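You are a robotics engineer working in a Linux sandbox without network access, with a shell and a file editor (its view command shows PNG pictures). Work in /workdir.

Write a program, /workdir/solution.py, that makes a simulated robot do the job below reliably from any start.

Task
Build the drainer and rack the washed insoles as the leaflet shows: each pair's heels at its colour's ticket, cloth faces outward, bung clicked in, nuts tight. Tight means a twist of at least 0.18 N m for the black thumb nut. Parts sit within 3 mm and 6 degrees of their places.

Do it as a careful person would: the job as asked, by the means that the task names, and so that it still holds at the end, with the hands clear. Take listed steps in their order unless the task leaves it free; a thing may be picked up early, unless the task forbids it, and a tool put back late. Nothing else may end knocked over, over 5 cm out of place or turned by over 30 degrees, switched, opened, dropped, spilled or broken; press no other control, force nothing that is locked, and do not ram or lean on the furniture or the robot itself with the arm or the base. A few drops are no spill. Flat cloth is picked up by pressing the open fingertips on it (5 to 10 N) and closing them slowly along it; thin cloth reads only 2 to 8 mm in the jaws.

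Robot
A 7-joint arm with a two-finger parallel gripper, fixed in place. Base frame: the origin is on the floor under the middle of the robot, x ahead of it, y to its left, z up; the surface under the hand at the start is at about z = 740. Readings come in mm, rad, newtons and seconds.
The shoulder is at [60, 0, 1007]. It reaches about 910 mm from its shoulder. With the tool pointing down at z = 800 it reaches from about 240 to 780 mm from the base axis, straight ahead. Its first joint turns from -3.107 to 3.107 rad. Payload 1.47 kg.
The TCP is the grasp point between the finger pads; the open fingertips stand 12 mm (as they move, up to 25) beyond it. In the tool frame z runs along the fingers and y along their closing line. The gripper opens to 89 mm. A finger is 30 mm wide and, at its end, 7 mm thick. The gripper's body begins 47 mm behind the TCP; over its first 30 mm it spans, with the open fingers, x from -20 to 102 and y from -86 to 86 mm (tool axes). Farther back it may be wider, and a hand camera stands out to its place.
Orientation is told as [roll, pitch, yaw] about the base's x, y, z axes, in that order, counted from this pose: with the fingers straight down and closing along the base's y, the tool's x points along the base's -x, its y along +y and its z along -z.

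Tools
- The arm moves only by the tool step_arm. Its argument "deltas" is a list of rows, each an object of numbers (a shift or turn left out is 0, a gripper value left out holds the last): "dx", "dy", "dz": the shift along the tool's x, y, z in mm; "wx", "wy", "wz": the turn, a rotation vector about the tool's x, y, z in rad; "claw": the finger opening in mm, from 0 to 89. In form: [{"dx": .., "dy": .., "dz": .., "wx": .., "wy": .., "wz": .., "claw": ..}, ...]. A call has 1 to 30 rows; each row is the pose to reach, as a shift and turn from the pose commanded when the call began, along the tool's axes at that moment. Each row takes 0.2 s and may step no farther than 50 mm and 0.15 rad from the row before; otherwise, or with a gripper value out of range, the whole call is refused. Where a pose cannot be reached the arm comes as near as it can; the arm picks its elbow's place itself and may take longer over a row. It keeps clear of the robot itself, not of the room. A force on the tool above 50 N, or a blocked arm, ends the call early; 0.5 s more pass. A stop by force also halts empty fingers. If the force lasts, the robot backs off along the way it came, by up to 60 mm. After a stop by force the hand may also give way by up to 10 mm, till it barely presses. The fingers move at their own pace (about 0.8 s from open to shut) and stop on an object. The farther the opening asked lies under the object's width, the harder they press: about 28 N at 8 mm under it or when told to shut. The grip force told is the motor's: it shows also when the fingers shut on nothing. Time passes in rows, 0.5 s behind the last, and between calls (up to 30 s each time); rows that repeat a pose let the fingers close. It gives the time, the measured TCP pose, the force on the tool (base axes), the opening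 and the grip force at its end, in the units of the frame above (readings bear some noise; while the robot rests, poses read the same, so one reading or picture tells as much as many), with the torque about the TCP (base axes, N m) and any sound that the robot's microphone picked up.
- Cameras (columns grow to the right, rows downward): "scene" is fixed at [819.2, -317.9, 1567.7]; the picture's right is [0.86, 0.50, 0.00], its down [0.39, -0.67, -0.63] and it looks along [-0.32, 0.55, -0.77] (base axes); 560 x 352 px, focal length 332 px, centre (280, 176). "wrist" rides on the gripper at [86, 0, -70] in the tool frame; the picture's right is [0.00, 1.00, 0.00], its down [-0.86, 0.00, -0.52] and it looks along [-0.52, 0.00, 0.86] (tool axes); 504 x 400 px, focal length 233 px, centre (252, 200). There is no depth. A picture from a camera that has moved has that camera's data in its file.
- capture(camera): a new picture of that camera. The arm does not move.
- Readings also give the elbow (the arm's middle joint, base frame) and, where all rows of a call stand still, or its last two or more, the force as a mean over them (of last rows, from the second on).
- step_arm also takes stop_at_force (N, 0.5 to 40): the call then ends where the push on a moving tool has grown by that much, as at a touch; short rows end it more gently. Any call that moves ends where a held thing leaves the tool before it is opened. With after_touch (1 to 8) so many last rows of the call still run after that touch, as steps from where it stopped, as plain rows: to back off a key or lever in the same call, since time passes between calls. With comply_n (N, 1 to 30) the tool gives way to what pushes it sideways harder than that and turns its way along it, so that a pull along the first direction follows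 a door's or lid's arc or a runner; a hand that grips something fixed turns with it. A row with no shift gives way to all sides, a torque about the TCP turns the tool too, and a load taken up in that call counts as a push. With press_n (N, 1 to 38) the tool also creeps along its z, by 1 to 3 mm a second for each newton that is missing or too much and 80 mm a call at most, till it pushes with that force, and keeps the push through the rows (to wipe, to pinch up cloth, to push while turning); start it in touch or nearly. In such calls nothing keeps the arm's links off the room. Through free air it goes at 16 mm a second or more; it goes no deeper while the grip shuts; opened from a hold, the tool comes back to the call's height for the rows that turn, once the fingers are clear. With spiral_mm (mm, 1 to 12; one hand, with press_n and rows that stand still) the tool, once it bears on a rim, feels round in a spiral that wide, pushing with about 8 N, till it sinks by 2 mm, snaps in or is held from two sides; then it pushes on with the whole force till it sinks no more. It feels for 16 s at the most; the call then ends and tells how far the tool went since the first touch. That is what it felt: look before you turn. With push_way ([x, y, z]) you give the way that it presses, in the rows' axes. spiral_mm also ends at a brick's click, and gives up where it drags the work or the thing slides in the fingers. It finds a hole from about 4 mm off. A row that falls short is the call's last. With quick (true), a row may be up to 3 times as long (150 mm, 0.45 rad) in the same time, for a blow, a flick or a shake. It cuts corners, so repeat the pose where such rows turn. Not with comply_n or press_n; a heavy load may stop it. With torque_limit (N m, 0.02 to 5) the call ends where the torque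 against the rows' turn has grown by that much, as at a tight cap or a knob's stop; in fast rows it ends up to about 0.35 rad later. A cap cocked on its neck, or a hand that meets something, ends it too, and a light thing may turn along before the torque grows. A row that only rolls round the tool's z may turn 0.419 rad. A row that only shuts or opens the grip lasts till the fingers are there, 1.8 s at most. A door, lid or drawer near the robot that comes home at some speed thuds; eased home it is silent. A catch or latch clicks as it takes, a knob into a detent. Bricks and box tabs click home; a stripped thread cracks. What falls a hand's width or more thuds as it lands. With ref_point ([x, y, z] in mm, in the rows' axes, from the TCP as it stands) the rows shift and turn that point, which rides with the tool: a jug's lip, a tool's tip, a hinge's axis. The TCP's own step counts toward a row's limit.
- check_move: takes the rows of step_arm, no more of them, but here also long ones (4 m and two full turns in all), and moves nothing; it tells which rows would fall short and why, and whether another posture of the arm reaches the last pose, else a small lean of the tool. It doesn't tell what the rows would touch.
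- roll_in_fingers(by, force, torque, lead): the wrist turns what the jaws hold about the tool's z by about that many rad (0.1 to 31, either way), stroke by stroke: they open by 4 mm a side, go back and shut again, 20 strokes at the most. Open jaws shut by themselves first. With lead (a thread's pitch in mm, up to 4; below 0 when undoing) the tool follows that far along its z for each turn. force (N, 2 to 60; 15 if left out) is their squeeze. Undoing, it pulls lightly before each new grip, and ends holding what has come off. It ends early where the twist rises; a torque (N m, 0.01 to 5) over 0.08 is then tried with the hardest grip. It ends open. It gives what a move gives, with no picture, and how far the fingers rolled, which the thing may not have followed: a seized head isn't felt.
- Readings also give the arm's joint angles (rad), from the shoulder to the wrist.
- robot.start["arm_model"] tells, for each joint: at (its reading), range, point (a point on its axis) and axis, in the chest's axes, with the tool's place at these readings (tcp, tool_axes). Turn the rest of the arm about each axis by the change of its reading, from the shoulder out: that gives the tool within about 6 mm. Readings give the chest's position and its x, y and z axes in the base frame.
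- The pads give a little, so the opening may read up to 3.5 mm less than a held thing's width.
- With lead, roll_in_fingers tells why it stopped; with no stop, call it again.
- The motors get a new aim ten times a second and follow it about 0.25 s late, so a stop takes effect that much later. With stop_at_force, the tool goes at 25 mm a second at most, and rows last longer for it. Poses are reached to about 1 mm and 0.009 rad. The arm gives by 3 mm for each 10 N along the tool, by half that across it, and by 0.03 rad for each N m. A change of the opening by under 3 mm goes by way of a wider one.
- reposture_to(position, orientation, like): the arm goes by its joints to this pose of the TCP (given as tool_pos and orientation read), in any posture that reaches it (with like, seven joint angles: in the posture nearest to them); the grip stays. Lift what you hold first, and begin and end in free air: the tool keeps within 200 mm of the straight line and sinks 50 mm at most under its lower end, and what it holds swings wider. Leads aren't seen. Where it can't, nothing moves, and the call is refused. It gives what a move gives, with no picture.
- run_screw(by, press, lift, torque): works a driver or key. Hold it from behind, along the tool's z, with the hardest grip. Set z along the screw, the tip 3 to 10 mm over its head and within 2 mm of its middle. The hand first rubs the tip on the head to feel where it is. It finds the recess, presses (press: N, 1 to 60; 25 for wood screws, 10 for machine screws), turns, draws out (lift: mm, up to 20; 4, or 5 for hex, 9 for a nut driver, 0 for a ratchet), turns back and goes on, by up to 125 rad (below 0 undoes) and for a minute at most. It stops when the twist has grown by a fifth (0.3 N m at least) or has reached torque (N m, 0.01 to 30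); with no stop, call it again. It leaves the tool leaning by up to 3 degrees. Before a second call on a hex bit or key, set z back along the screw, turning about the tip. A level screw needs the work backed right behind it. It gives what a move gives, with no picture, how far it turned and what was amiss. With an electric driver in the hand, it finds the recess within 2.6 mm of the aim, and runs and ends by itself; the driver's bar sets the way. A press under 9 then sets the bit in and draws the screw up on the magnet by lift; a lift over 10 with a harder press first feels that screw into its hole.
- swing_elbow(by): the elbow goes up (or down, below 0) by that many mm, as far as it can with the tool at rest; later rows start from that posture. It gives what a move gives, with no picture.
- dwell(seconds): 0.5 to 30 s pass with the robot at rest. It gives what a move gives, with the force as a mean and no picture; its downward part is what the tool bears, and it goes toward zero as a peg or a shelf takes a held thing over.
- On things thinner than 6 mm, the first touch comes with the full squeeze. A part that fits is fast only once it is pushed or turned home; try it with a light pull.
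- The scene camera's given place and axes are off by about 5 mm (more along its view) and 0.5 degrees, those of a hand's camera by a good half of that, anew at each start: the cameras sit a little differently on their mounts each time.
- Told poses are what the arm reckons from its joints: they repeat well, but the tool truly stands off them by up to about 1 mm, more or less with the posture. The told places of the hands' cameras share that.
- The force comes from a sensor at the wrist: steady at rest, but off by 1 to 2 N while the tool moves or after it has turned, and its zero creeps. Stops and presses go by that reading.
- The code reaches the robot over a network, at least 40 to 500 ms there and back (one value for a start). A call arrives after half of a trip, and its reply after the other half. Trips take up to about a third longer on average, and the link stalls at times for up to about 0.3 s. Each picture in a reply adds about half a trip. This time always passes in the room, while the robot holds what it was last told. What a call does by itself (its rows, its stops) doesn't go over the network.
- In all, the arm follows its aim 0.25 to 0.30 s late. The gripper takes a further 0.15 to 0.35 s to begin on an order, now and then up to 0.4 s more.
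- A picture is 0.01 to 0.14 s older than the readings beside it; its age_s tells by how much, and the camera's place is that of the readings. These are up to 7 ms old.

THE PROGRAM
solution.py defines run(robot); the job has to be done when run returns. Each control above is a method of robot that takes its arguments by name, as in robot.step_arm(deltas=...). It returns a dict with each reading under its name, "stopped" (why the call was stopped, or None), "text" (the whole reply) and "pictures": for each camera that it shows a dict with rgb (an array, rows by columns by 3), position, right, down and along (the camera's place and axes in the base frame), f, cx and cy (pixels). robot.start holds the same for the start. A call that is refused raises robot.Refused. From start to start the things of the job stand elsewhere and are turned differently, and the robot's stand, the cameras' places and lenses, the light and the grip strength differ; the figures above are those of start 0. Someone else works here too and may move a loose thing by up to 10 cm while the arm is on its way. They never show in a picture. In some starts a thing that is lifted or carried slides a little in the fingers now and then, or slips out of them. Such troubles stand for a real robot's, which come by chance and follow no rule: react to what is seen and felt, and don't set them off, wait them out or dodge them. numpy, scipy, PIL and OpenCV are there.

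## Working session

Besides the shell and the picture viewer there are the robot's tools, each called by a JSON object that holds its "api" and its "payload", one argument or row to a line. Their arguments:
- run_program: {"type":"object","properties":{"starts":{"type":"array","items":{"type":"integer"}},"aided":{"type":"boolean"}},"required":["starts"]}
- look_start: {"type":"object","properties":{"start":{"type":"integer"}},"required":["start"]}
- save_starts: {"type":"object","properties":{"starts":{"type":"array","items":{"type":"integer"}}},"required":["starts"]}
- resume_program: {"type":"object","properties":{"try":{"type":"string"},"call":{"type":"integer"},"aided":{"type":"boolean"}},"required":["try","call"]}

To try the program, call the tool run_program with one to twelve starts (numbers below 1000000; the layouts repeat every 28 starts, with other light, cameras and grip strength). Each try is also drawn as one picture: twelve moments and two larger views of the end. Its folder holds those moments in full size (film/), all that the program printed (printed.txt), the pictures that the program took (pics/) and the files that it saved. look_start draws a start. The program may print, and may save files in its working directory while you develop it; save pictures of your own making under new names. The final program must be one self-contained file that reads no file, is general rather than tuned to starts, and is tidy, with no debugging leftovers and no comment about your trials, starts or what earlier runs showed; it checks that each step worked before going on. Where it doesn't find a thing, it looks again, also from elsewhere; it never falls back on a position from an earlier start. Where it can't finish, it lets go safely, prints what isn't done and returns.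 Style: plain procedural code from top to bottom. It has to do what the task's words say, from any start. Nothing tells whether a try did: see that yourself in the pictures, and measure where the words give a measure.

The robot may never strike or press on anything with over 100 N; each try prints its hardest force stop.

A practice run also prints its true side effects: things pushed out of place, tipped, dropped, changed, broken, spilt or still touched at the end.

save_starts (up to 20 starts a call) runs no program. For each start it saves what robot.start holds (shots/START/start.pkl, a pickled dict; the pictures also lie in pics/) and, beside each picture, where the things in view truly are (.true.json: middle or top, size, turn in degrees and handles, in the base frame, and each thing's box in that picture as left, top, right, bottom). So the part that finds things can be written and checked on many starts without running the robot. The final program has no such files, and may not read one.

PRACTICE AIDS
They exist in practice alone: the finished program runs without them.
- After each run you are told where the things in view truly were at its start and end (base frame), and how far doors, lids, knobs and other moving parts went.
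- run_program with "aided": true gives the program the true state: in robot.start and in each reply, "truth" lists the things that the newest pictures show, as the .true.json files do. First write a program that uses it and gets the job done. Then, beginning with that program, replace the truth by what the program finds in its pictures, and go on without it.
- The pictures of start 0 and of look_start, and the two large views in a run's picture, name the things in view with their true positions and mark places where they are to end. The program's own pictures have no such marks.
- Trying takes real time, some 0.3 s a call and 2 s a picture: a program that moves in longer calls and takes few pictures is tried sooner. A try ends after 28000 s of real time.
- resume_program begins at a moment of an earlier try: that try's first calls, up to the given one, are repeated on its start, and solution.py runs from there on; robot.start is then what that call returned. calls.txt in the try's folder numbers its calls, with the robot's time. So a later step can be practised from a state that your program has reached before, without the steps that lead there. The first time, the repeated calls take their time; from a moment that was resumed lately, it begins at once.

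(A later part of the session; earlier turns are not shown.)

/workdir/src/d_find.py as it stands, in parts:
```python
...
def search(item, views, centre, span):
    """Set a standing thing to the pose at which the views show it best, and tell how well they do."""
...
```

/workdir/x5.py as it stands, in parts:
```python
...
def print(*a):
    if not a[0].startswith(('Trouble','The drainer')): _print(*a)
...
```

{"api": "run_program", "payload": {
  "starts": [131,132,133,134,135,136],
  "aided": true
}}

```text
start 131: the program ran to its end; ended at 4225 s after 2402 calls; force stops 0; side effects: none; picture: runs/023_start131/film.png
truly, at the start (base frame, mm): drainer pan middle [509.0, -52.0, 824.0], turned -88.0 degrees; slotted comb middle [505.0, -263.0, 764.0], turned -2.0 degrees; slotted comb middle [513.0, -300.0, 764.0], turned 0.0 degrees; washed grey insole middle [489.0, 248.0, 792.0], turned -92.0 degrees; washed grey insole middle [491.0, 332.0, 792.0], turned -92.0 degrees; grey ticket middle [313.0, -311.0, 764.0], turned -88.0 degrees; washed blue insole middle [488.0, 192.0, 791.0], turned -92.0 degrees; washed blue insole middle [493.0, 388.0, 791.0], turned -92.0 degrees; blue ticket middle [311.0, -223.0, 764.0], turned -88.0 degrees; washed orange insole middle [491.0, 304.0, 789.0], turned -92.0 degrees; washed orange insole middle [488.0, 220.0, 789.0], turned -92.0 degrees; orange ticket middle [314.0, -354.0, 764.0], turned -88.0 degrees; washed purple insole middle [492.0, 360.0, 788.0], turned -92.0 degrees; washed purple insole middle [490.0, 276.0, 788.0], turned -92.0 degrees; purple ticket middle [312.0, -267.0, 764.0], turned -88.0 degrees; carrying handle middle [592.0, -348.0, 746.0], turned -175.0 degrees
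truly, at the end (base frame, mm): drainer pan middle [509.0, -52.0, 824.0], turned -88.0 degrees; slotted comb middle [618.0, -69.0, 761.0], turned -84.0 degrees; slotted comb middle [568.0, -50.0, 772.0], turned 92.0 degrees; washed grey insole middle [489.0, 248.0, 792.0], turned -92.0 degrees; washed grey insole middle [491.0, 332.0, 792.0], turned -92.0 degrees; grey ticket middle [390.0, -350.0, 760.0], turned -32.0 degrees; washed blue insole middle [488.0, 192.0, 791.0], turned -92.0 degrees; washed blue insole middle [493.0, 388.0, 791.0], turned -92.0 degrees; blue ticket middle [700.0, 22.0, 760.0], turned 2.0 degrees; washed orange insole middle [491.0, 304.0, 789.0], turned -92.0 degrees; washed orange insole middle [488.0, 220.0, 789.0], turned -92.0 degrees; orange ticket middle [334.0, -443.0, 760.0], turned -43.0 degrees; washed purple insole middle [492.0, 360.0, 788.0], turned -92.0 degrees; washed purple insole middle [490.0, 276.0, 788.0], turned -92.0 degrees; purple ticket middle [699.0, -42.0, 760.0], turned -4.0 degrees; carrying handle middle [592.0, -348.0, 746.0], turned -175.0 degrees
FAILED white comb
FAILED grey ticket
FAILED blue ticket
FAILED orange ticket
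FAILED purple ticket

start 132: the program ran to its end; ended at 5704 s after 2836 calls; force stops 0; side effects: drainer comb0 on the floor; drainer comb1 on the floor; picture: runs/023_start132/film.png
truly, at the start (base frame, mm): drainer pan middle [331.0, 394.0, 824.0], turned -44.0 degrees; slotted comb middle [511.0, 259.0, 764.0], turned -131.0 degrees; slotted comb middle [490.0, 520.0, 764.0], turned 126.0 degrees; washed grey insole middle [173.0, 656.0, 792.0], turned -28.0 degrees; washed grey insole middle [99.0, 696.0, 792.0], turned -28.0 degrees; grey ticket middle [461.0, 74.0, 764.0], turned -38.0 degrees; washed blue insole middle [223.0, 629.0, 791.0], turned -28.0 degrees; washed blue insole middle [50.0, 723.0, 791.0], turned -28.0 degrees; blue ticket middle [392.0, 128.0, 764.0], turned -38.0 degrees; washed orange insole middle [124.0, 683.0, 789.0], turned -28.0 degrees; washed orange insole middle [198.0, 643.0, 789.0], turned -28.0 degrees; orange ticket middle [496.0, 47.0, 764.0], turned -38.0 degrees; washed purple insole middle [75.0, 709.0, 788.0], turned -28.0 degrees; washed purple insole middle [149.0, 669.0, 788.0], turned -28.0 degrees; purple ticket middle [427.0, 101.0, 764.0], turned -38.0 degrees; carrying handle middle [570.0, 247.0, 746.0], turned 44.0 degrees
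truly, at the end (base frame, mm): drainer pan middle [331.0, 394.0, 824.0], turned -44.0 degrees; slotted comb middle [-32.0, 310.0, 34.0], turned -121.0 degrees; washed grey insole middle [173.0, 656.0, 792.0], turned -28.0 degrees; washed grey insole middle [99.0, 696.0, 792.0], turned -28.0 degrees; grey ticket middle [443.0, 214.0, 743.0], turned 119.0 degrees; washed blue insole middle [223.0, 629.0, 791.0], turned -28.0 degrees; washed blue insole middle [50.0, 723.0, 791.0], turned -28.0 degrees; blue ticket middle [501.0, 464.0, 760.0], turned -134.0 degrees; washed orange insole middle [124.0, 683.0, 789.0], turned -28.0 degrees; washed orange insole middle [198.0, 643.0, 789.0], turned -28.0 degrees; orange ticket middle [569.0, 319.0, 760.0], turned -148.0 degrees; washed purple insole middle [75.0, 709.0, 788.0], turned -28.0 degrees; washed purple insole middle [149.0, 669.0, 788.0], turned -28.0 degrees; purple ticket middle [486.0, 113.0, 760.0], turned 15.0 degrees; carrying handle middle [571.0, 246.0, 746.0], turned 43.0 degrees; handle post middle [657.0, 181.0, 817.0], turned -31.0 degrees
FAILED white comb
FAILED white comb
FAILED grey ticket
FAILED blue ticket
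FAILED orange ticket
FAILED purple ticket

start 133: the program ran to its end; ended at 3355 s after 1923 calls; force stops 0; side effects: none; picture: runs/023_start133/film.png
truly, at the start (base frame, mm): drainer pan middle [472.0, -57.0, 824.0], turned -175.0 degrees; slotted comb middle [509.0, -252.0, 764.0], turned 0.0 degrees; slotted comb middle [600.0, -290.0, 764.0], turned 178.0 degrees; washed grey insole middle [501.0, 266.0, 792.0], turned -89.0 degrees; washed grey insole middle [499.0, 350.0, 792.0], turned -89.0 degrees; grey ticket middle [335.0, -368.0, 764.0], turned -76.0 degrees; washed blue insole middle [502.0, 210.0, 791.0], turned -89.0 degrees; washed blue insole middle [497.0, 406.0, 791.0], turned -89.0 degrees; blue ticket middle [315.0, -282.0, 764.0], turned -76.0 degrees; washed orange insole middle [499.0, 322.0, 789.0], turned -89.0 degrees; washed orange insole middle [501.0, 238.0, 789.0], turned -89.0 degrees; orange ticket middle [346.0, -411.0, 764.0], turned -76.0 degrees; washed purple insole middle [498.0, 378.0, 788.0], turned -89.0 degrees; washed purple insole middle [500.0, 294.0, 788.0], turned -89.0 degrees; purple ticket middle [325.0, -325.0, 764.0], turned -76.0 degrees; carrying handle middle [636.0, -373.0, 746.0], turned -2.0 degrees
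truly, at the end (base frame, mm): drainer pan middle [472.0, -57.0, 824.0], turned -175.0 degrees; slotted comb middle [468.0, 4.0, 772.0], turned 4.0 degrees; slotted comb middle [455.0, -198.0, 767.0], turned -102.0 degrees; washed grey insole middle [501.0, 266.0, 792.0], turned -89.0 degrees; washed grey insole middle [499.0, 350.0, 792.0], turned -89.0 degrees; grey ticket middle [415.0, -336.0, 743.0], turned -8.0 degrees; washed blue insole middle [502.0, 210.0, 791.0], turned -89.0 degrees; washed blue insole middle [497.0, 406.0, 791.0], turned -89.0 degrees; blue ticket middle [688.0, 68.0, 760.0], turned -180.0 degrees; washed orange insole middle [499.0, 322.0, 789.0], turned -89.0 degrees; washed orange insole middle [501.0, 238.0, 789.0], turned -89.0 degrees; orange ticket middle [687.0, 136.0, 760.0], turned 12.0 degrees; washed purple insole middle [498.0, 378.0, 788.0], turned -89.0 degrees; washed purple insole middle [500.0, 294.0, 788.0], turned -89.0 degrees; purple ticket middle [414.0, -322.0, 766.0], turned -42.0 degrees; carrying handle middle [636.0, -373.0, 746.0], turned -2.0 degrees
FAILED red bung
FAILED white comb
FAILED grey ticket
FAILED blue ticket
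FAILED orange ticket
FAILED purple ticket

start 134: the program ran to its end; ended at 2809 s after 1361 calls; force stops 0; side effects: none; picture: runs/023_start134/film.png
truly, at the start (base frame, mm): drainer pan middle [441.0, 105.0, 824.0], turned -88.0 degrees; slotted comb middle [446.0, -83.0, 764.0], turned -2.0 degrees; slotted comb middle [513.0, -150.0, 764.0], turned 0.0 degrees; washed grey insole middle [478.0, 398.0, 792.0], turned -82.0 degrees; washed grey insole middle [467.0, 481.0, 792.0], turned -82.0 degrees; grey ticket middle [348.0, -249.0, 764.0], turned -90.0 degrees; washed blue insole middle [486.0, 342.0, 791.0], turned -82.0 degrees; washed blue insole middle [460.0, 537.0, 791.0], turned -82.0 degrees; blue ticket middle [347.0, -161.0, 764.0], turned -90.0 degrees; washed orange insole middle [471.0, 453.0, 789.0], turned -82.0 degrees; washed orange insole middle [482.0, 370.0, 789.0], turned -82.0 degrees; orange ticket middle [348.0, -293.0, 764.0], turned -90.0 degrees; washed purple insole middle [464.0, 509.0, 788.0], turned -82.0 degrees; washed purple insole middle [475.0, 426.0, 788.0], turned -82.0 degrees; purple ticket middle [347.0, -205.0, 764.0], turned -90.0 degrees; carrying handle middle [567.0, -196.0, 746.0], turned 2.0 degrees
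truly, at the end (base frame, mm): drainer pan middle [441.0, 105.0, 824.0], turned -88.0 degrees; slotted comb middle [424.0, -300.0, 761.0], turned -116.0 degrees; slotted comb middle [522.0, -206.0, 759.0], turned 81.0 degrees; washed grey insole middle [478.0, 398.0, 792.0], turned -82.0 degrees; washed grey insole middle [467.0, 481.0, 792.0], turned -82.0 degrees; grey ticket middle [673.0, 12.0, 752.0], turned -8.0 degrees; washed blue insole middle [486.0, 342.0, 791.0], turned -82.0 degrees; washed blue insole middle [460.0, 537.0, 791.0], turned -82.0 degrees; blue ticket middle [308.0, 128.0, 770.0], turned -88.0 degrees; washed orange insole middle [471.0, 453.0, 789.0], turned -82.0 degrees; washed orange insole middle [482.0, 370.0, 789.0], turned -82.0 degrees; orange ticket middle [310.0, 73.0, 770.0], turned 92.0 degrees; washed purple insole middle [464.0, 509.0, 788.0], turned -82.0 degrees; washed purple insole middle [475.0, 426.0, 788.0], turned -82.0 degrees; purple ticket middle [393.0, 121.0, 760.0], turned 132.0 degrees; carrying handle middle [567.0, -197.0, 746.0], turned 2.0 degrees
FAILED white comb
FAILED white comb
FAILED grey ticket
FAILED purple ticket

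start 135: the program ran to its end; ended at 2875 s after 1369 calls; force stops 0; side effects: none; picture: runs/023_start135/film.png
truly, at the start (base frame, mm): drainer pan middle [451.0, 311.0, 824.0], turned -51.0 degrees; slotted comb middle [624.0, 188.0, 764.0], turned 40.0 degrees; slotted comb middle [654.0, 150.0, 764.0], turned 48.0 degrees; washed grey insole middle [219.0, 496.0, 792.0], turned -44.0 degrees; washed grey insole middle [158.0, 554.0, 792.0], turned -44.0 degrees; grey ticket middle [575.0, -41.0, 764.0], turned -43.0 degrees; washed blue insole middle [259.0, 457.0, 791.0], turned -44.0 degrees; washed blue insole middle [118.0, 593.0, 791.0], turned -44.0 degrees; blue ticket middle [511.0, 19.0, 764.0], turned -43.0 degrees; washed orange insole middle [178.0, 535.0, 789.0], turned -44.0 degrees; washed orange insole middle [239.0, 476.0, 789.0], turned -44.0 degrees; orange ticket middle [607.0, -72.0, 764.0], turned -43.0 degrees; washed purple insole middle [138.0, 574.0, 788.0], turned -44.0 degrees; washed purple insole middle [199.0, 515.0, 788.0], turned -44.0 degrees; purple ticket middle [543.0, -11.0, 764.0], turned -43.0 degrees; carrying handle middle [702.0, 133.0, 746.0], turned 44.0 degrees
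truly, at the end (base frame, mm): drainer pan middle [451.0, 311.0, 824.0], turned -51.0 degrees; slotted comb middle [668.0, 232.0, 747.0], turned 35.0 degrees; slotted comb middle [695.0, 195.0, 764.0], turned 36.0 degrees; washed grey insole middle [219.0, 496.0, 792.0], turned -44.0 degrees; washed grey insole middle [158.0, 554.0, 792.0], turned -44.0 degrees; grey ticket middle [416.0, 262.0, 751.0], turned -22.0 degrees; washed blue insole middle [259.0, 457.0, 791.0], turned -44.0 degrees; washed blue insole middle [118.0, 593.0, 791.0], turned -44.0 degrees; blue ticket middle [693.0, -110.0, 760.0], turned 148.0 degrees; washed orange insole middle [178.0, 535.0, 789.0], turned -44.0 degrees; washed orange insole middle [239.0, 476.0, 789.0], turned -44.0 degrees; orange ticket middle [367.0, 206.0, 770.0], turned -51.0 degrees; washed purple insole middle [138.0, 574.0, 788.0], turned -44.0 degrees; washed purple insole middle [199.0, 515.0, 788.0], turned -44.0 degrees; purple ticket middle [402.0, 162.0, 770.0], turned -51.0 degrees; carrying handle middle [702.0, 133.0, 746.0], turned 44.0 degrees
FAILED red bung
FAILED white comb
FAILED white comb
FAILED grey ticket
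FAILED blue ticket

start 136: the program ran to its end; ended at 3165 s after 1494 calls; force stops 0; side effects: none; picture: runs/023_start136/film.png
truly, at the start (base frame, mm): drainer pan middle [521.0, 400.0, 824.0], turned 44.0 degrees; slotted comb middle [639.0, 250.0, 764.0], turned 48.0 degrees; slotted comb middle [678.0, 192.0, 764.0], turned 54.0 degrees; washed grey insole middle [243.0, 534.0, 792.0], turned -57.0 degrees; washed grey insole middle [198.0, 605.0, 792.0], turned -57.0 degrees; grey ticket middle [569.0, 25.0, 764.0], turned -47.0 degrees; washed blue insole middle [273.0, 487.0, 791.0], turned -57.0 degrees; washed blue insole middle [168.0, 653.0, 791.0], turned -57.0 degrees; blue ticket middle [508.0, 90.0, 764.0], turned -47.0 degrees; washed orange insole middle [213.0, 582.0, 789.0], turned -57.0 degrees; washed orange insole middle [258.0, 511.0, 789.0], turned -57.0 degrees; orange ticket middle [599.0, -7.0, 764.0], turned -47.0 degrees; washed purple insole middle [183.0, 629.0, 788.0], turned -57.0 degrees; washed purple insole middle [228.0, 558.0, 788.0], turned -57.0 degrees; purple ticket middle [539.0, 57.0, 764.0], turned -47.0 degrees; carrying handle middle [734.0, 159.0, 746.0], turned 48.0 degrees
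truly, at the end (base frame, mm): drainer pan middle [521.0, 400.0, 824.0], turned 44.0 degrees; slotted comb middle [549.0, 288.0, 779.0], turned 46.0 degrees; slotted comb middle [610.0, 402.0, 787.0], turned 46.0 degrees; washed grey insole middle [243.0, 534.0, 792.0], turned -57.0 degrees; washed grey insole middle [198.0, 605.0, 792.0], turned -57.0 degrees; grey ticket middle [554.0, 247.0, 770.0], turned 44.0 degrees; washed blue insole middle [273.0, 487.0, 791.0], turned -57.0 degrees; washed blue insole middle [168.0, 653.0, 791.0], turned -57.0 degrees; blue ticket middle [594.0, 286.0, 770.0], turned -136.0 degrees; washed orange insole middle [213.0, 582.0, 789.0], turned -57.0 degrees; washed orange insole middle [258.0, 511.0, 789.0], turned -57.0 degrees; orange ticket middle [633.0, 325.0, 770.0], turned 44.0 degrees; washed purple insole middle [183.0, 629.0, 788.0], turned -57.0 degrees; washed purple insole middle [228.0, 558.0, 788.0], turned -57.0 degrees; purple ticket middle [674.0, 364.0, 770.0], turned 44.0 degrees; carrying handle middle [734.0, 159.0, 746.0], turned 48.0 degrees
FAILED white comb
FAILED white comb
```

```bash
cd /workdir; cat > K <<'E'
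#!/usr/bin/env python
import sys,re
t=open(f'/workdir/runs/{sys.argv[1]}/log.txt').read();o=''
for l in t.split('\n'):
    w=l.split(None,3)
    if len(w)<4: continue
    b=w[3]
    if not b.startswith(('STEP','CRASH','DROP','close','ERR','FETCH','NUDGE','TROUBLE','GAVE','FAILED','home','gripped','set down','placed')+tuple(sys.argv[4:])) or b=='TROUBLE dropped': continue
    b=re.sub(r'\[ ','[',b).replace(' ]',']');b=re.sub(r'(\d\d)\.\d+',r'\1',b);b=re.sub(r'-?0\.(?=[ \]])','0',b);b=b.replace('TROUBLE ','!').replace('gripped','g')
    if b.startswith('close'): b=f'#{w[1]} '+b[6:]
    if b.startswith('STEP'): b=' '.join(b.split()[1:3])
    o+=('\n'+w[0]+' ' if w[3].startswith(('STEP','CRASH')) else '; ')+b
for l in o.split('\n'):
    if len(sys.argv)<3 or re.search(sys.argv[2],l): print(l[:int(sys.argv[3]) if len(sys.argv)>3 else 600])
E
chmod +x K; ./K 023_start131 . 700; ./K 023_start136 comb 900
```

```text
75 red bung; #26 (0.86 0.73 0.07) [311 -453 751] [0 0 1.]; g 15; DROP 18 23 [487 -97 856]; #33 (0.65 0.59 0.07) [469 -101 758] [0 0.97 -0.26]; FETCH 390 -357 744 -166 0.64 [-0.16 0.67 -0.72]; g 21; set down 0.19; #40 (0.75 0.75 0.07) [387 -352 751] [0 0.77 0.64]; g 15; home 6.12
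189 white comb; g 14; DROP 13 26 [652 -250 893]; #50 (0.85 0.73 0.00) [649 -249 758] [-0.07 0.99 -0.15]; ERR [1. 0 -1.] 98 99; FETCH 723 22 859 -178 0.00 [-0.03 0.88 -0.48]; g 48; set down 0.16; #57 (0.44 0.41 -0.07) [646 -59 779] [0 0 -1.]; ERR [-53. -81. -80] 179 90; FETCH 429 -337 859 108 0.00 [-0.25 0.71 -0.65]; g 0.00; !the fingers did not get hold of it; #64 (0.76 0.68 0.07) [697 155 747] [0 1. 0]; ERR [0 -1. 0] 90 90; FETCH 484 -509 859 115 0.00 [0.85 0.4 -0.35]; g 48; set down -0.20; #71 (0.36 0.35 0.04) [474 -488 858] [-1. 0 0]; ERR [0 0 -1.] 89 90; g 14; home -0.17; placed 0.69 [-0.11 0.22]
384 white comb; g 14; DROP 17 27 [379 -113 846]; #81 (0.86 0.62 0.00) [342 -127 762] [0.13 0.98 -0.18]; ERR [0 0 -1.] 100 100; FETCH 529 -273 859 135 0.00 [0.7 0.71 0]; g 48; set down -0.04; #88 (0.33 0.45 -0.07) [499 -191 777] [-0.04 0.31 -0.95]; ERR [-12. 66. -82.] 161 90; FETCH 415 -293 859 168 0.00 [-0.74 0.14 -0.65]; !it is not where it was; #95 (0.32 0.42 -0.07) [500 -190 776] [-0.04 0.33 -0.94]; ERR [-11. 66. -82.] 160 90; FETCH 387 -312 859 78 0.00 [0.19 0.96 -0.21]; g 0.00; !the fingers did not get hold of it; #102 (0.47 0.30 -0.07) [387 -47 777] [0.12 0.32 -0.94]; ERR [-181. 3. 5.] 160 0; FETCH 405 -308 859 123 0.00 [-0.45 0.66 -0.6]; !it is not where it was; #109 (0.42 0.41 -0.07)
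761 grey ticket; FETCH 388 -349 740 148 1.00 [0 0 -1.]; g 5.90; DROP 4 11 [332 -321 824]; #160 (0.53 0.50 0.07) [341 -326 760] [0 0 1.]; ERR [1. 0 0] 0 0; FETCH 388 -349 740 -31 1.00 [0 0 -1.]; g 5.90; set down 0.30; #167 (0.75 0.48 0.07) [389 -349 760] [0 0 1.]; ERR [0 -1. 0] 0 0; FETCH 388 -349 740 148 1.00 [0 0 -1.]; g 5.90; set down 0.40; #174 (0.72 0.47 0.07) [389 -350 760] [0 0 1.]; ERR [0 0 0] 0 0; FETCH 388 -349 740 148 1.00 [0 0 -1.]; g 5.90; set down -0.00; #181 (0.73 0.49 0.07) [388 -349 760] [0 0 1.]; ERR [0 -1. 0] 0 0; FETCH 388 -349 740 148 1.00 [0 0 -1.]; g 5.90; set down -0.10; #188 (0.76 0.48 0.07) [389 -349 760] [0 0 1.]; ERR [0 -1. 0] 0 0; FETCH 388 -349 740 148 1.00 [0 0 
1188 blue ticket; FETCH 333 -442 740 136 1.00 [0 0 -1.]; g 5.90; DROP 4 16 [333 -260 825]; #239 (0.63 0.52 0.07) [348 -286 760] [0 0 1.]; ERR [0 0 0] 0 0; FETCH 333 -442 740 -43 1.00 [0 0 -1.]; g 5.90; set down -0.10; #246 (0.79 0.44 0.07) [334 -442 760] [0 0 1.]; ERR [0 -1. 0] 0 0; FETCH 699 21 740 -178 1.00 [0 0 -1.]; g 5.90; set down 0.10; #253 (0.81 0.44 0.07) [700 21 760] [0 0 1.]; ERR [0 -1. 0] 0 0; FETCH 699 21 740 -178 1.00 [0 0 -1.]; g 5.90; set down 0.30; #260 (0.79 0.43 0.07) [700 21 760] [0 0 1.]; ERR [0 -1. 0] 0 0; FETCH 699 21 740 -178 1.00 [0 0 -1.]; g 5.90; set down -0.20; #267 (0.78 0.44 0.07) [700 21 760] [0 0 1.]; ERR [0 -1. 0] 0 0; FETCH 699 21 740 -178 1.00 [0 0 -1.]; g 
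1595 orange ticket; FETCH 333 -442 740 -43 1.00 [0 0 -1.]; g 5.90; DROP 7 10 [330 -420 799]; #318 (0.74 0.69 0.07) [331 -435 760] [0 0 1.]; ERR [0 0 0] 0 0; FETCH 333 -442 740 136 1.00 [0 0 -1.]; g 5.90; set down -0.10; #325 (0.75 0.63 0.07) [333 -442 760] [0 0 1.]; ERR [0 -1. 0] 0 0; FETCH 333 -442 740 136 1.00 [0 0 -1.]; g 5.90; set down -0.30; #332 (0.76 0.60 0.07) [334 -442 760] [0 0 1.]; ERR [0 -1. 0] 0 0; FETCH 333 -442 740 136 1.00 [0 0 -1.]; g 5.90; set down -0.00; #339 (0.77 0.64 0.07) [334 -442 760] [0 0 1.]; ERR [0 -1. 0] 0 0; FETCH 333 -442 740 136 1.00 [0 0 -1.]; g 5.90; set down -0.10; #346 (0.77 0.63 0.07) [334 -442 760] [0 0 1.]; ERR [0 0 0] 0 0; FETCH 333 -442 740 136 1.00 [
1994 purple ticket; FETCH 698 -42 740 176 1.00 [0 0 -1.]; g 5.90; DROP 5 26 [374 -283 800]; #397 (0.76 0.83 0.07) [375 -289 743] [0 1. 0]; ERR [0 0 0] 90 90; FETCH 405 -271 740 -98 1.00 [-0.59 0.09 -0.8]; g 24; set down 0.18; #404 (0.69 0.42 0.00) [405 -272 758] [-0.01 0.02 1.]; ERR [0 0 -2.] 1 0; FETCH 698 -42 740 176 1.00 [0 0 -1.]; g 5.90; set down -1.71; #411 (0.79 0.44 0.07) [698 -42 760] [0 0 1.]; ERR [0 -1. 0] 0 0; FETCH 694 85 740 -172 1.00 [0 0 -1.]; g 5.90; set down -0.00; #418 (0.77 0.42 0.07) [695 85 760] [0 0 1.]; ERR [0 0 0] 0 0; FETCH 698 -42 740 -3.79 1.00 [0 0 -1.]; g 5.90; set down 0.10; #425 (0.79 0.42 0.07) [699. -42 760] [0 0 1.]; ERR [0 -1. 0] 0 0; FETCH 694 85 740 -172
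2401 grey insole
2401 grey insole
2401 blue insole
2401 blue insole
2401 orange insole
2401 orange insole
2401 purple insole
2401 purple insole
2401 black post
2401 black post
2401 teal handle
2401 black nut
2401 black nut
456 white comb; g 14; DROP 10 22 [616 392 848]; #95 (0.43 0.48 -0.07) [630 486 778] [0 0.27 -0.96]; ERR [24. 91. -9.] 164 7; FETCH 277 360 859 -149 0.00 [-0.72 -0.43 -0.54]; !it is not where it was; #102 (0.48 0.49 -0.07) [627 497 783] [-0.01 0.03 -1.]; ERR [20 102. -3.] 178 7; FETCH 277 360 859 1.61 0.00 [-0.76 -0.45 -0.48]; !it is not where it was; #109 (0.59 0.51 -0.07) [626 499 782] [0 0.02 -1.]; ERR [19. 103. -4.] 178 7; FETCH 277 360 859 1.61 0.00 [-0.76 -0.45 -0.48]; !it is not where it was; #116 (0.60 0.50 -0.07) [625 500 780] [0 0.02 -1.]; ERR [18. 104. -6.] 178 7; FETCH 277 360 859 1.61 0.00 [-0.76 -0.45 -0.48]; !it is not where it was; #123 (0.46 0.47 -0.07) [630 495 779] [0.01 0.02 -1.]; ERR [23. 99. -7.] 178 7; FETCH 277 360 859 1.61 0.00 [-0.72 -0.43 -0.54]; !it is not where it was; #130 (0.47 0.44 -0.07) [629 496 780] [0.01 0.01 -1.]; ERR [22. 101. -7.] 179 7; FETCH 277 36
813 white comb; g 14; DROP 4 11 [570 263 814]; #174 (0.57 0.56 0.04) [548 288 777] [-0.06 0 1.]; ERR [0 0 -1.] 3 3; !the fingers met something; #181 (0.59 0.54 0.04) [548 288 778] [0.06 0 1.]; ERR [0 0 0] 3 3; !the fingers met something; #188 (0.59 0.55 0.04) [548 288 778] [-0.06 0 1.]; ERR [0 0 -1.] 3 3; !the fingers met something; #195 (0.60 0.55 0.04) [548 288 777] [0.06 0 1.]; ERR [0 0 -1.] 3 3; !the fingers met something; #202 (0.60 0.56 0.04) [548 288 778] [0.06 0 1.]; ERR [0 0 -1.] 3 3; !the fingers met something; #209 (0.59 0.57 0.04) [548 288 777] [0.06 0 1.]; ERR [0 0 -1.] 3 3; !the fingers met something; #216 (0.59 0.55 0.04) [548 288 777] [-0.05 0 1.]; ERR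 [0 0 -1.] 3 3; !the fingers met something; #223 (0.60 0.56 0.04) [548 288 778] [0.06 0 1.]; ERR [0 0 -1.] 3 3; !the fingers met something; #230 (0.59 0.55 0.04) [548 288 778] [0.06 0 1.]; ERR [0 0 0] 3 3; !the fingers met s
```

```bash
cd /workdir && wc -l src/*.py && cat build.sh && cat K && cat x5.py
```

```text
   57 src/0_head.py
  137 src/a_geom.py
   99 src/b_models.py
  132 src/c_edges.py
  170 src/d_find.py
  147 src/d_free.py
  254 src/e_arm.py
  180 src/f_plan.py
   88 src/g_job.py
  113 src/h_track.py
  412 src/i_work.py
 1789 total
#!/bin/bash
cd /workdir
if [ "$1" = final ]; then cat src/*.py | grep -v '#DEV' > solution.py; else cat src/*.py dev.py $1 > solution.py; fi
python -c "import ast;ast.parse(open('solution.py').read())" && wc -l solution.py
#!/usr/bin/env python
import sys,re
t=open(f'/workdir/runs/{sys.argv[1]}/log.txt').read();o=''
for l in t.split('\n'):
    w=l.split(None,3)
    if len(w)<4: continue
    b=w[3]
    if not b.startswith(('STEP','CRASH','DROP','close','ERR','FETCH','NUDGE','TROUBLE','GAVE','FAILED','home','gripped','set down','placed')+tuple(sys.argv[4:])) or b=='TROUBLE dropped': continue
    b=re.sub(r'\[ ','[',b).replace(' ]',']');b=re.sub(r'(\d\d)\.\d+',r'\1',b);b=re.sub(r'-?0\.(?=[ \]])','0',b);b=b.replace('TROUBLE ','!').replace('gripped','g')
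    if b.startswith('close'): b=f'#{w[1]} '+b[6:]
    if b.startswith('STEP'): b=' '.join(b.split()[1:3])
    o+=('\n'+w[0]+' ' if w[3].startswith(('STEP','CRASH')) else '; ')+b
for l in o.split('\n'):
    if len(sys.argv)<3 or re.search(sys.argv[2],l): print(l[:int(sys.argv[3]) if len(sys.argv)>3 else 600])

# test of the recoveries: drop parts once on the way
def look():
    note(STATE['robot'].dwell(seconds=0.5));check_grip()
    r=STATE['robot'].capture(camera='wrist');picture=r['pictures']['wrist']
    if STATE['held'] is not None: STATE['held']['pose']=STATE['tool']@STATE['in_hand']
    dev_look();DEV['looks'][-1]['truth']=DEV['truth']=r.get('truth')
    return view_of(picture,STATE['tool'],STATE['opening'])
def dev_carry(path):
    if not DEV.get('drop'): return path
    DEV['drop']=False
    part=STATE['held'];k=int(DEV['rng'].integers(1,max(2,int(len(path)*0.85))))
    follow(path[:k]);part['pose']=STATE['tool']@STATE['in_hand'];STATE['held']=None
    follow(path[k:k+3],claw=STATE['width']+12)
    dev('DROP',k,len(path),middle_of(part))
    raise RuntimeError('dropped')
_trace=trace
def trace(part):
    v=_trace(part);tr=DEV['truth'];tr=tr if isinstance(tr,list) else sum(tr.values(),[])
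    T=[t for t in tr if part['kind'] in t['name'] and (part['colour'] in t['name'] or part['kind'] not in('ticket','insole')) and not(part['kind']=='handle' and 'post' in t['name'])]
    if T:
        t=min(T,key=lambda t:norm(middle_of(part)-t['centre']));dev(' ERR',np.round(middle_of(part)-t['centre']),int(np.degrees(np.arccos(min(1,part['pose'][2,2])))),t.get('tilt'))
    return v
_install=install
_print=print
def print(*a):
    if not a[0].startswith(('Trouble','The drainer')): _print(*a)
def install(part,seat):
    if 'rng' not in DEV:
        seed=int(abs(STATE['robot'].start['pictures']['wrist']['rgb'].astype(int).sum()));DEV.update(rng=np.random.default_rng(seed),step=-1,mode=seed%len(MODES))
    DEV['step']+=1
    todo=MODES[DEV['mode']]
    if DEV['step']>=todo['end'] or DEV['step'] in todo.get('skip',()): return True
    DEV['drop']=DEV['step'] in todo['drop']
    try: ok=_install(part,seat)
    except LookupError as e: dev(' GAVE UP',e);ok=False
    if not ok:
        _print('FAILED',part['colour'],part['kind']);dev(' FAILED');clear_hand()
    return True
MODES=[dict(drop=range(0,7),end=7)]
```

```bash
cd /workdir && cat src/0_head.py src/a_geom.py src/b_models.py
```

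```text
"""Build the insole drainer and rack the insoles as the leaflet shows.

Every thing is a set of prisms with a pose (a 4 x 4 frame, in mm). Things are found by their colours in
the wrist camera's pictures and placed exactly by their edges. Each part is looked at again before it is
gripped and before it is set in, is felt home, and is looked at once more afterwards.
"""
import functools
import itertools

import cv2
import numpy as np
from numpy.linalg import inv, norm
from scipy.ndimage import maximum_filter1d
from scipy.optimize import linear_sum_assignment
from scipy.spatial.transform import Rotation

SHOULDER = np.array([60.0, 0.0, 1007.0])
MAST = 1.75  # the bearing beyond which the folded arm would meet the robot's own mast
DOWN = np.diag([1.0, -1.0, -1.0, 1.0])
COLOURS = dict(table=(195, 190, 165), steel=(196, 199, 194), black=(56, 56, 53), hole=(20, 20, 18),
               slot=(85, 85, 82), white=(232, 237, 227), red=(169, 57, 48), teal=(59, 131, 121),
               wood=(183, 150, 103), green=(22, 84, 55), foam=(105, 102, 88), grey=(120, 117, 108),
               blue=(75, 110, 162), orange=(197, 117, 63), purple=(113, 87, 140),
               lit_foam=(235, 238, 215), dim_white=(205, 212, 205), dim_teal=(58, 84, 72))
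PAIRS = dict(grey=268, blue=258, orange=250, purple=240)  # lengths, in the leaflet's order from the left
SOLE = [(-100, 0), (-111, 2.2), (-120.5, 8.5), (-126.8, 18), (-129, 29), (-126.8, 40), (-120.5, 49.5), (-111, 55.8),
        (-100, 58), (-55, 58), (-15, 58), (10, 68), (38, 81), (62, 85), (85, 83), (105, 77), (120, 68),
        (127, 59), (129, 50), (126, 39), (117, 26), (103, 13.5), (85, 4), (65, 0)]  # outline at length 258
SLOTS = (-84, -28, 28, 84)  # the tickets' places along the pan's rail
FLOOR, RAIL, SLOT_Y, ROD_TOP, ROD_X = 8.0, 21.2, -131.1, 169.0, 138.0  # from the middle of the pan's underside

# How far a fit may move a thing: shifts (mm) and turns (rad) along and about x, y and z.
ON_TABLE = (30, 30, 0.01, 1e-5, 1e-5, 0.3)
IN_SLOT = (5, 2, 0.01, 0.03, 1e-5, 0.03)
ACROSS_SLOT = (0.01, 2, 0.01, 0.03, 1e-5, 0.03)
UNROLLED = (10, 10, 10, 1e-5, 0.3, 0.3)
FREELY = (10, 10, 10, 0.3, 0.3, 0.3)

HOLLOW = dict(pan=(152, 144), tub=(143, 124))  # half lengths and widths
ROUND = ('bung', 'nut', 'post')
FREEING = dict(insole=90, post=80)  # how far a part goes straight up to come free
ENTRY = dict(bung=6, comb=21, ticket=11, insole=34, post=161, handle=26, nut=7)  # how far it goes into its seat
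# How much too high the hand may stop when a part that slid in the fingers is home.
PLAY = dict(bung=13, comb=4, ticket=8, insole=31, post=12, handle=6, nut=4.5)
# The tilts about its x at which a fallen part comes to rest.
TIPS = dict(bung=(0.876, 1.834, np.pi), **dict.fromkeys(('comb', 'ticket', 'post', 'handle', 'nut'), (np.pi / 2,)))
HALF_SPAN = dict(comb=115, handle=ROD_X, insole=60)  # from the middle of a long part to where it is seated
# Shifts at which to feel for a seat: mostly along the pads, since a part can slide only that way.
SHIFTS = sorted(itertools.product(np.arange(-5.6, 6), (0, 0.9, -0.9)), key=lambda xy: np.hypot(xy[0] - 0.5, 3 * xy[1]))
THREAD = 6.8  # mm of thread that a nut runs down, at 1 mm a turn
TIGHT = 0.22  # N m felt at the wrist: the 0.18 asked for and a margin
SEEN = 0.3  # the share of its edges that must show for a thing to count as seen

STATE = {}
THINGS = []


# ---------------------------------------------------------------- poses and shapes

def pose(x=0.0, y=0.0, z=0.0, yaw=0.0):
    c, s = np.cos(yaw), np.sin(yaw)
    return np.array([[c, -s, 0, x], [s, c, 0, y], [0, 0, 1, z], [0, 0, 0, 1.0]])


def twist(shift=(0, 0, 0), turn=(0, 0, 0)):
    frame = np.eye(4)
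    frame[:3, :3] = Rotation.from_rotvec(np.array(turn, float)).as_matrix()
    frame[:3, 3] = shift
    return frame


def apply(frame, points):
    return np.asarray(points, float) @ frame[:3, :3].T + frame[:3, 3]


def raised(frame, height):
    return pose(z=height) @ frame


def turn_of(frame):
    return Rotation.from_matrix(frame[:3, :3]).as_rotvec()


def yaw_of(frame):
    return np.arctan2(frame[1, 0], frame[0, 0])


def unit(vectors):
    return vectors / np.maximum(norm(vectors, axis=-1, keepdims=True), 1e-9)


def rectangle(x0, x1, y0, y1):
    return [(x0, y0), (x1, y0), (x1, y1), (x0, y1)]


def circle(radius, x=0.0, y=0.0, corners=20):
    angles = np.arange(corners) * 2 * np.pi / corners
    return np.c_[x + radius * np.cos(angles), y + radius * np.sin(angles)]


def prism(outline, low, high, colour, axis=2, caps=None):
    """An outline drawn out along z (axis 2) or y (axis 1), with points along all its edges."""
    outline = np.array(outline, float)
    ahead = np.roll(outline, -1, 0)
    if np.sum(outline[:, 0] * ahead[:, 1] - outline[:, 1] * ahead[:, 0]) < 0:
        outline = outline[::-1]
    sides = np.roll(outline, -1, 0) - outline
    normals = unit(np.c_[sides[:, 1], -sides[:, 0], np.zeros(len(sides))])
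    rows = []
    for i, (corner, side) in enumerate(zip(outline, sides)):
        count = int(norm(side) ** 0.7 / 1.9) + 1
        for part in (np.arange(count) + 0.5) / count:
            rows.append([(*(corner + part * side), high), (*unit(side), 0), normals[i], (0, 0, 1)])
            if high - low > 0.5:
                rows.append([(*(corner + part * side), low), (*unit(side), 0), normals[i], (0, 0, -1)])
        count = int((high - low) ** 0.7 / 1.9 + 0.5)
        for part in (np.arange(count) + 0.5) / max(count, 1):
            rows.append([(*corner, low + part * (high - low)), (0, 0, 1), normals[i - 1], normals[i]])
    order = [0, 1, 2] if axis == 2 else [0, 2, 1]
    bounds = np.array([(*outline.min(0), low), (*outline.max(0), high)])
    return dict(outline=outline, sides=sides, order=order, bounds=bounds, edges=np.array(rows)[:, :, order],
                normals=np.vstack([normals, (0, 0, -1), (0, 0, 1)])[:, order],
                colours=np.array([COLOURS[colour]] * len(sides) + [COLOURS[caps or colour]] * 2, float))


def bored(radius, bore, low, high, colour):
    return [prism(circle(radius), low, high, colour), prism(circle(bore), high, high + 0.05, 'hole')]


def thing(kind, solids, frame, **more):
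    edges = np.vstack([solid['edges'] for solid in solids])
    return dict(kind=kind, solids=solids, pose=frame, edges=edges, points=edges[:, 0], **more)


def bounds_of(item):
    return np.array([item['points'].min(0), item['points'].max(0)])


def size_of(item):
    return np.ptp(item['points'], axis=0)


def middle_of(item):
    return apply(item['pose'], bounds_of(item).mean(0))


def on_end(item):
    return item['kind'] == 'comb' and abs(item['pose'][2, 0]) > 0.9


def others_than(item):
    return [other for other in THINGS if item is None or other['solids'] is not item['solids']]


def set_pose(item, frame):
    """Give a thing a new pose; what stands on it goes along."""
    for other in THINGS:
        if other['base'] is item:
            set_pose(other, frame @ inv(item['pose']) @ other['pose'])
    item['pose'] = frame


def cast(things, eye, rays):
    """For each ray the distance to the nearest surface, its shaded colour and the index of its thing."""
    depth = np.where(rays[:, 2] < -1e-3, (STATE['table'] - eye[2]) / np.minimum(rays[:, 2], -1e-3), 1e5) + 1.0
    colour = np.tile(np.array(COLOURS['table'], float), (len(rays), 1))
    owner = np.full(len(rays), -1)
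    for index, item in enumerate(things):
        start, ways = apply(inv(item['pose']), eye), rays @ item['pose'][:3, :3] + 1e-9
        for solid in item['solids']:
            origin, way = start[solid['order']], ways[:, solid['order']]
            first, second = (solid['bounds'][0] - origin) / way, (solid['bounds'][1] - origin) / way
            enter, leave = np.minimum(first, second), np.maximum(first, second)
            near = np.flatnonzero(np.maximum(enter.max(1), 0) < np.minimum(leave.min(1), depth))
            if not len(near):
                continue
            way, enter, leave = way[near], enter[near, 2:], leave[near, 2:]
            offset, sides = solid['outline'] - origin[:2], solid['sides']
            cross = way[:, :1] * sides[:, 1] - way[:, 1:2] * sides[:, 0] + 1e-15
            reach = (offset[:, 0] * sides[:, 1] - offset[:, 1] * sides[:, 0]) / cross
            part = (offset[:, 0] * way[:, 1:2] - offset[:, 1] * way[:, :1]) / cross
            crossed = (part >= 0) & (part < 1) & (reach > enter)
            hits = np.where(crossed & (reach < leave) & (reach > 0), reach, np.inf)
            on_cap = (crossed.sum(1) % 2 == 1) & (enter[:, 0] > 0)
            face = np.where(on_cap, len(sides) + (way[:, 2] < 0), hits.argmin(1))
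            reach = np.where(on_cap, enter[:, 0], hits.min(1))
            closer = reach < depth[near]
            near, face = near[closer], face[closer]
            upward = np.clip(solid['normals'][face] @ item['pose'][2, :3], 0, 1)
            depth[near], owner[near] = reach[closer], index
            colour[near] = solid['colours'][face] * (0.65 + 0.35 * upward)[:, None]
    return depth, colour, owner


# ---------------------------------------------------------------- the things of the job

def pan_solids():
    rim = [(152, -119), (152, 144.6), (-152, 144.6), (-152, -119), (-149.5, -119), (-149.5, 142.2), (149.5, 142.2),
           (149.5, -119)]
    bracket = [(110.2, -11.6), (123.7, -11.6), (123.7, 11.6), (110.2, 11.6), (110.2, 7.9), (120, 7.9), (120, -7.9),
               (110.2, -7.9)]
    solids = [prism(rectangle(-151, 151, -142, 143), 0, FLOOR, 'steel'), prism(rim, 0, 18.2, 'steel'),
              prism(rectangle(-151.6, 151.6, -142.6, -119), 0, RAIL, 'steel'), *bored(13, 6.4, FLOOR, 15, 'steel')]
    solids += [prism(rectangle(x - 12.4, x + 12.4, SLOT_Y - 3.3, SLOT_Y + 3.3), RAIL, RAIL + 0.05, 'slot')
               for x in SLOTS]
    for side in (-1, 1):
        solids += [prism(circle(3.9, side * ROD_X), FLOOR, 149, 'steel'),
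                   prism(circle(3.5, side * ROD_X), 149, ROD_TOP, 'steel')]
        solids += [prism([(side * x, y + row) for x, y in bracket], FLOOR, 28.8, 'black') for row in (-60, 60)]
    return solids


def comb_solids():
    outline = [(119, 48), (119, 0), (-119, 0), (-119, 48)]
    for x in np.arange(-98, 99, 28):
        outline += [(x - 8, 48), (x - 4, 42), (x - 4, 14), (x + 4, 14), (x + 4, 42), (x + 8, 48)]
    return [prism(outline, -7, 7, 'white', axis=1)]


def tub_solids():
    corner = circle(17, 126, 107, 12)[:4]
    rim = np.vstack([corner, corner[::-1] * (-1, 1), -corner, corner[::-1] * (1, -1), corner[:1]])
    return [prism(np.vstack([rim, rim[::-1] * 0.97]), 0, 40, 'green'), prism(rim[:-1] * 0.97, 0, 8, 'green')]


def model(kind, colour=None):
    """A thing of the given kind, with its origin in the middle of its underside."""
    stands = dict(strip=(88, 16, 13.5), stand=(53.5, 22, 10), block=(21, 21, 13))
    colour = colour or dict(pan='steel', comb='white', tub='green', bung='red', nut='black', post='black',
                            handle='teal', leaflet='white').get(kind, 'wood')
    if kind in stands:
        x, y, z = stands[kind]
        solids = [prism(rectangle(-x, x, -y, y), 0, z, colour)]
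    elif kind == 'bung':
        solids = [prism(circle(radius), low, high, colour) for radius, low, high in ((6, 0, 6), (11, 6, 9), (7.5, 9, 22))]
    elif kind == 'nut':
        solids = bored(13.5, 4, 0, 12.7, colour)
    elif kind == 'post':
        solids = bored(9, 4.4, 0, 135, colour)
    elif kind == 'handle':
        solids = [prism(rectangle(-152, 152, -13, 13), 0, 12, colour)]
        solids += [prism(circle(4.4, x), 12, 12.05, 'hole') for x in (-ROD_X, ROD_X)]
    elif kind == 'ticket':
        solids = [prism(rectangle(-12, 12, -3, 3), 0, 40, colour)]
    elif kind == 'insole':
        solids = [prism(np.array(SOLE) * PAIRS[colour] / 258, -3, 3, colour, axis=1, caps='foam')]
    elif kind == 'leaflet':
        solids = [prism([(0, 0), (156, 271), (159, 269), (4, 0)], -218, 218, colour, axis=1)]
    else:
        solids = dict(pan=pan_solids, comb=comb_solids, tub=tub_solids)[kind]()
    item = thing(kind, solids, np.eye(4), colour=colour, base=None, turned=0.0)
    if kind == 'leaflet':
        item['points'] = lattice(range(0, 157, 6), range(-216, 217, 12), [0]) @ [[1, 0, 1.73], [0, 1, 0], [0, 0, 0]]
    return item


def lattice(xs, ys, zs):
    return np.array(list(itertools.product(xs, ys, zs)), float)


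def marks_of(item):
    """Groups of points of a standing thing where a colour should (weight above 0) or should not show."""
    kind, teeth = item['kind'], np.arange(-112, 113, 28)
    if kind == 'pan':
        return [('black', 1.0, lattice((-120, 120), (-69, -60, -51, 51, 60, 69), [20])),
                ('black', -1.0, lattice((-120, -90, 90, 120), (-90, -30, 30, 90), [20])),
                ('steel', 0.5, lattice((-135, -45, 45, 135), (-100, -30, 30, 100), [20]))]
    if kind == 'comb':
        return [('bright', 1.0, lattice(teeth, (-2, 2), [47])), ('bright', -0.6, lattice(teeth[1:] - 14, (-2, 2), [47])),
                ('bright', -0.2, lattice(teeth, (-13, 13), [47])), ('pale', 0.4, lattice(teeth[1:] - 14, [0], [47]))]
    if kind == 'tub':
        rows = np.arange(-98, 99, 28)
        return [('green', 1.0, lattice((-141, 141), rows, [38])), ('green', -0.5, lattice((-153, 153), rows, [38])),
                ('green', 0.5, lattice(rows, (-122, 122), [38])), ('green', -0.5, lattice(rows, (-140, 140), [38])),
                ('edge', 1.0, lattice(range(-90, 0, 20), rows, [65])),
                ('edge', -1.0, lattice(range(-90, 0, 20), rows[1:] - 14, [65]))]
    if kind == 'leaflet':
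        ink = [(50, y) for y in (20, 41, 62, -105, -126, -147)] + [(132, y) for y in range(-168, 169, 84)]
        paper = [(50, y) for y in (115, -30, -70, -180, -200)] + [(132, y) for y in range(-210, 211, 84)]
        return [('bright', weight, np.array([(up / 2, y, up * 0.866) for up, y in places]))
                for weight, places in ((-0.7, ink), (1.0, paper))]
    height = size_of(item)[2] * (0.7 if kind == 'bung' else 1.0)
    hull = cv2.approxPolyDP(cv2.convexHull(np.float32(item['points'][:, :2])), 1.0, True)[:, 0]
    corners = np.c_[hull, np.full(len(hull), height)]
    sides = np.roll(corners, -1, 0) - corners
    rim = np.vstack([corners + part * sides for part in (0.2, 0.5, 0.8)])
    outward = np.tile(unit(np.cross(sides, (0, 0, 1))), (3, 1))
    marks = [(item['colour'], 1.0, rim - 3.5 * outward), (item['colour'], -1.0, rim + 6 * outward)]
    if kind == 'stand':
        marks.append(('black', 0.5, lattice((-30, 30), [0], (70, 135))))
    return marks
```

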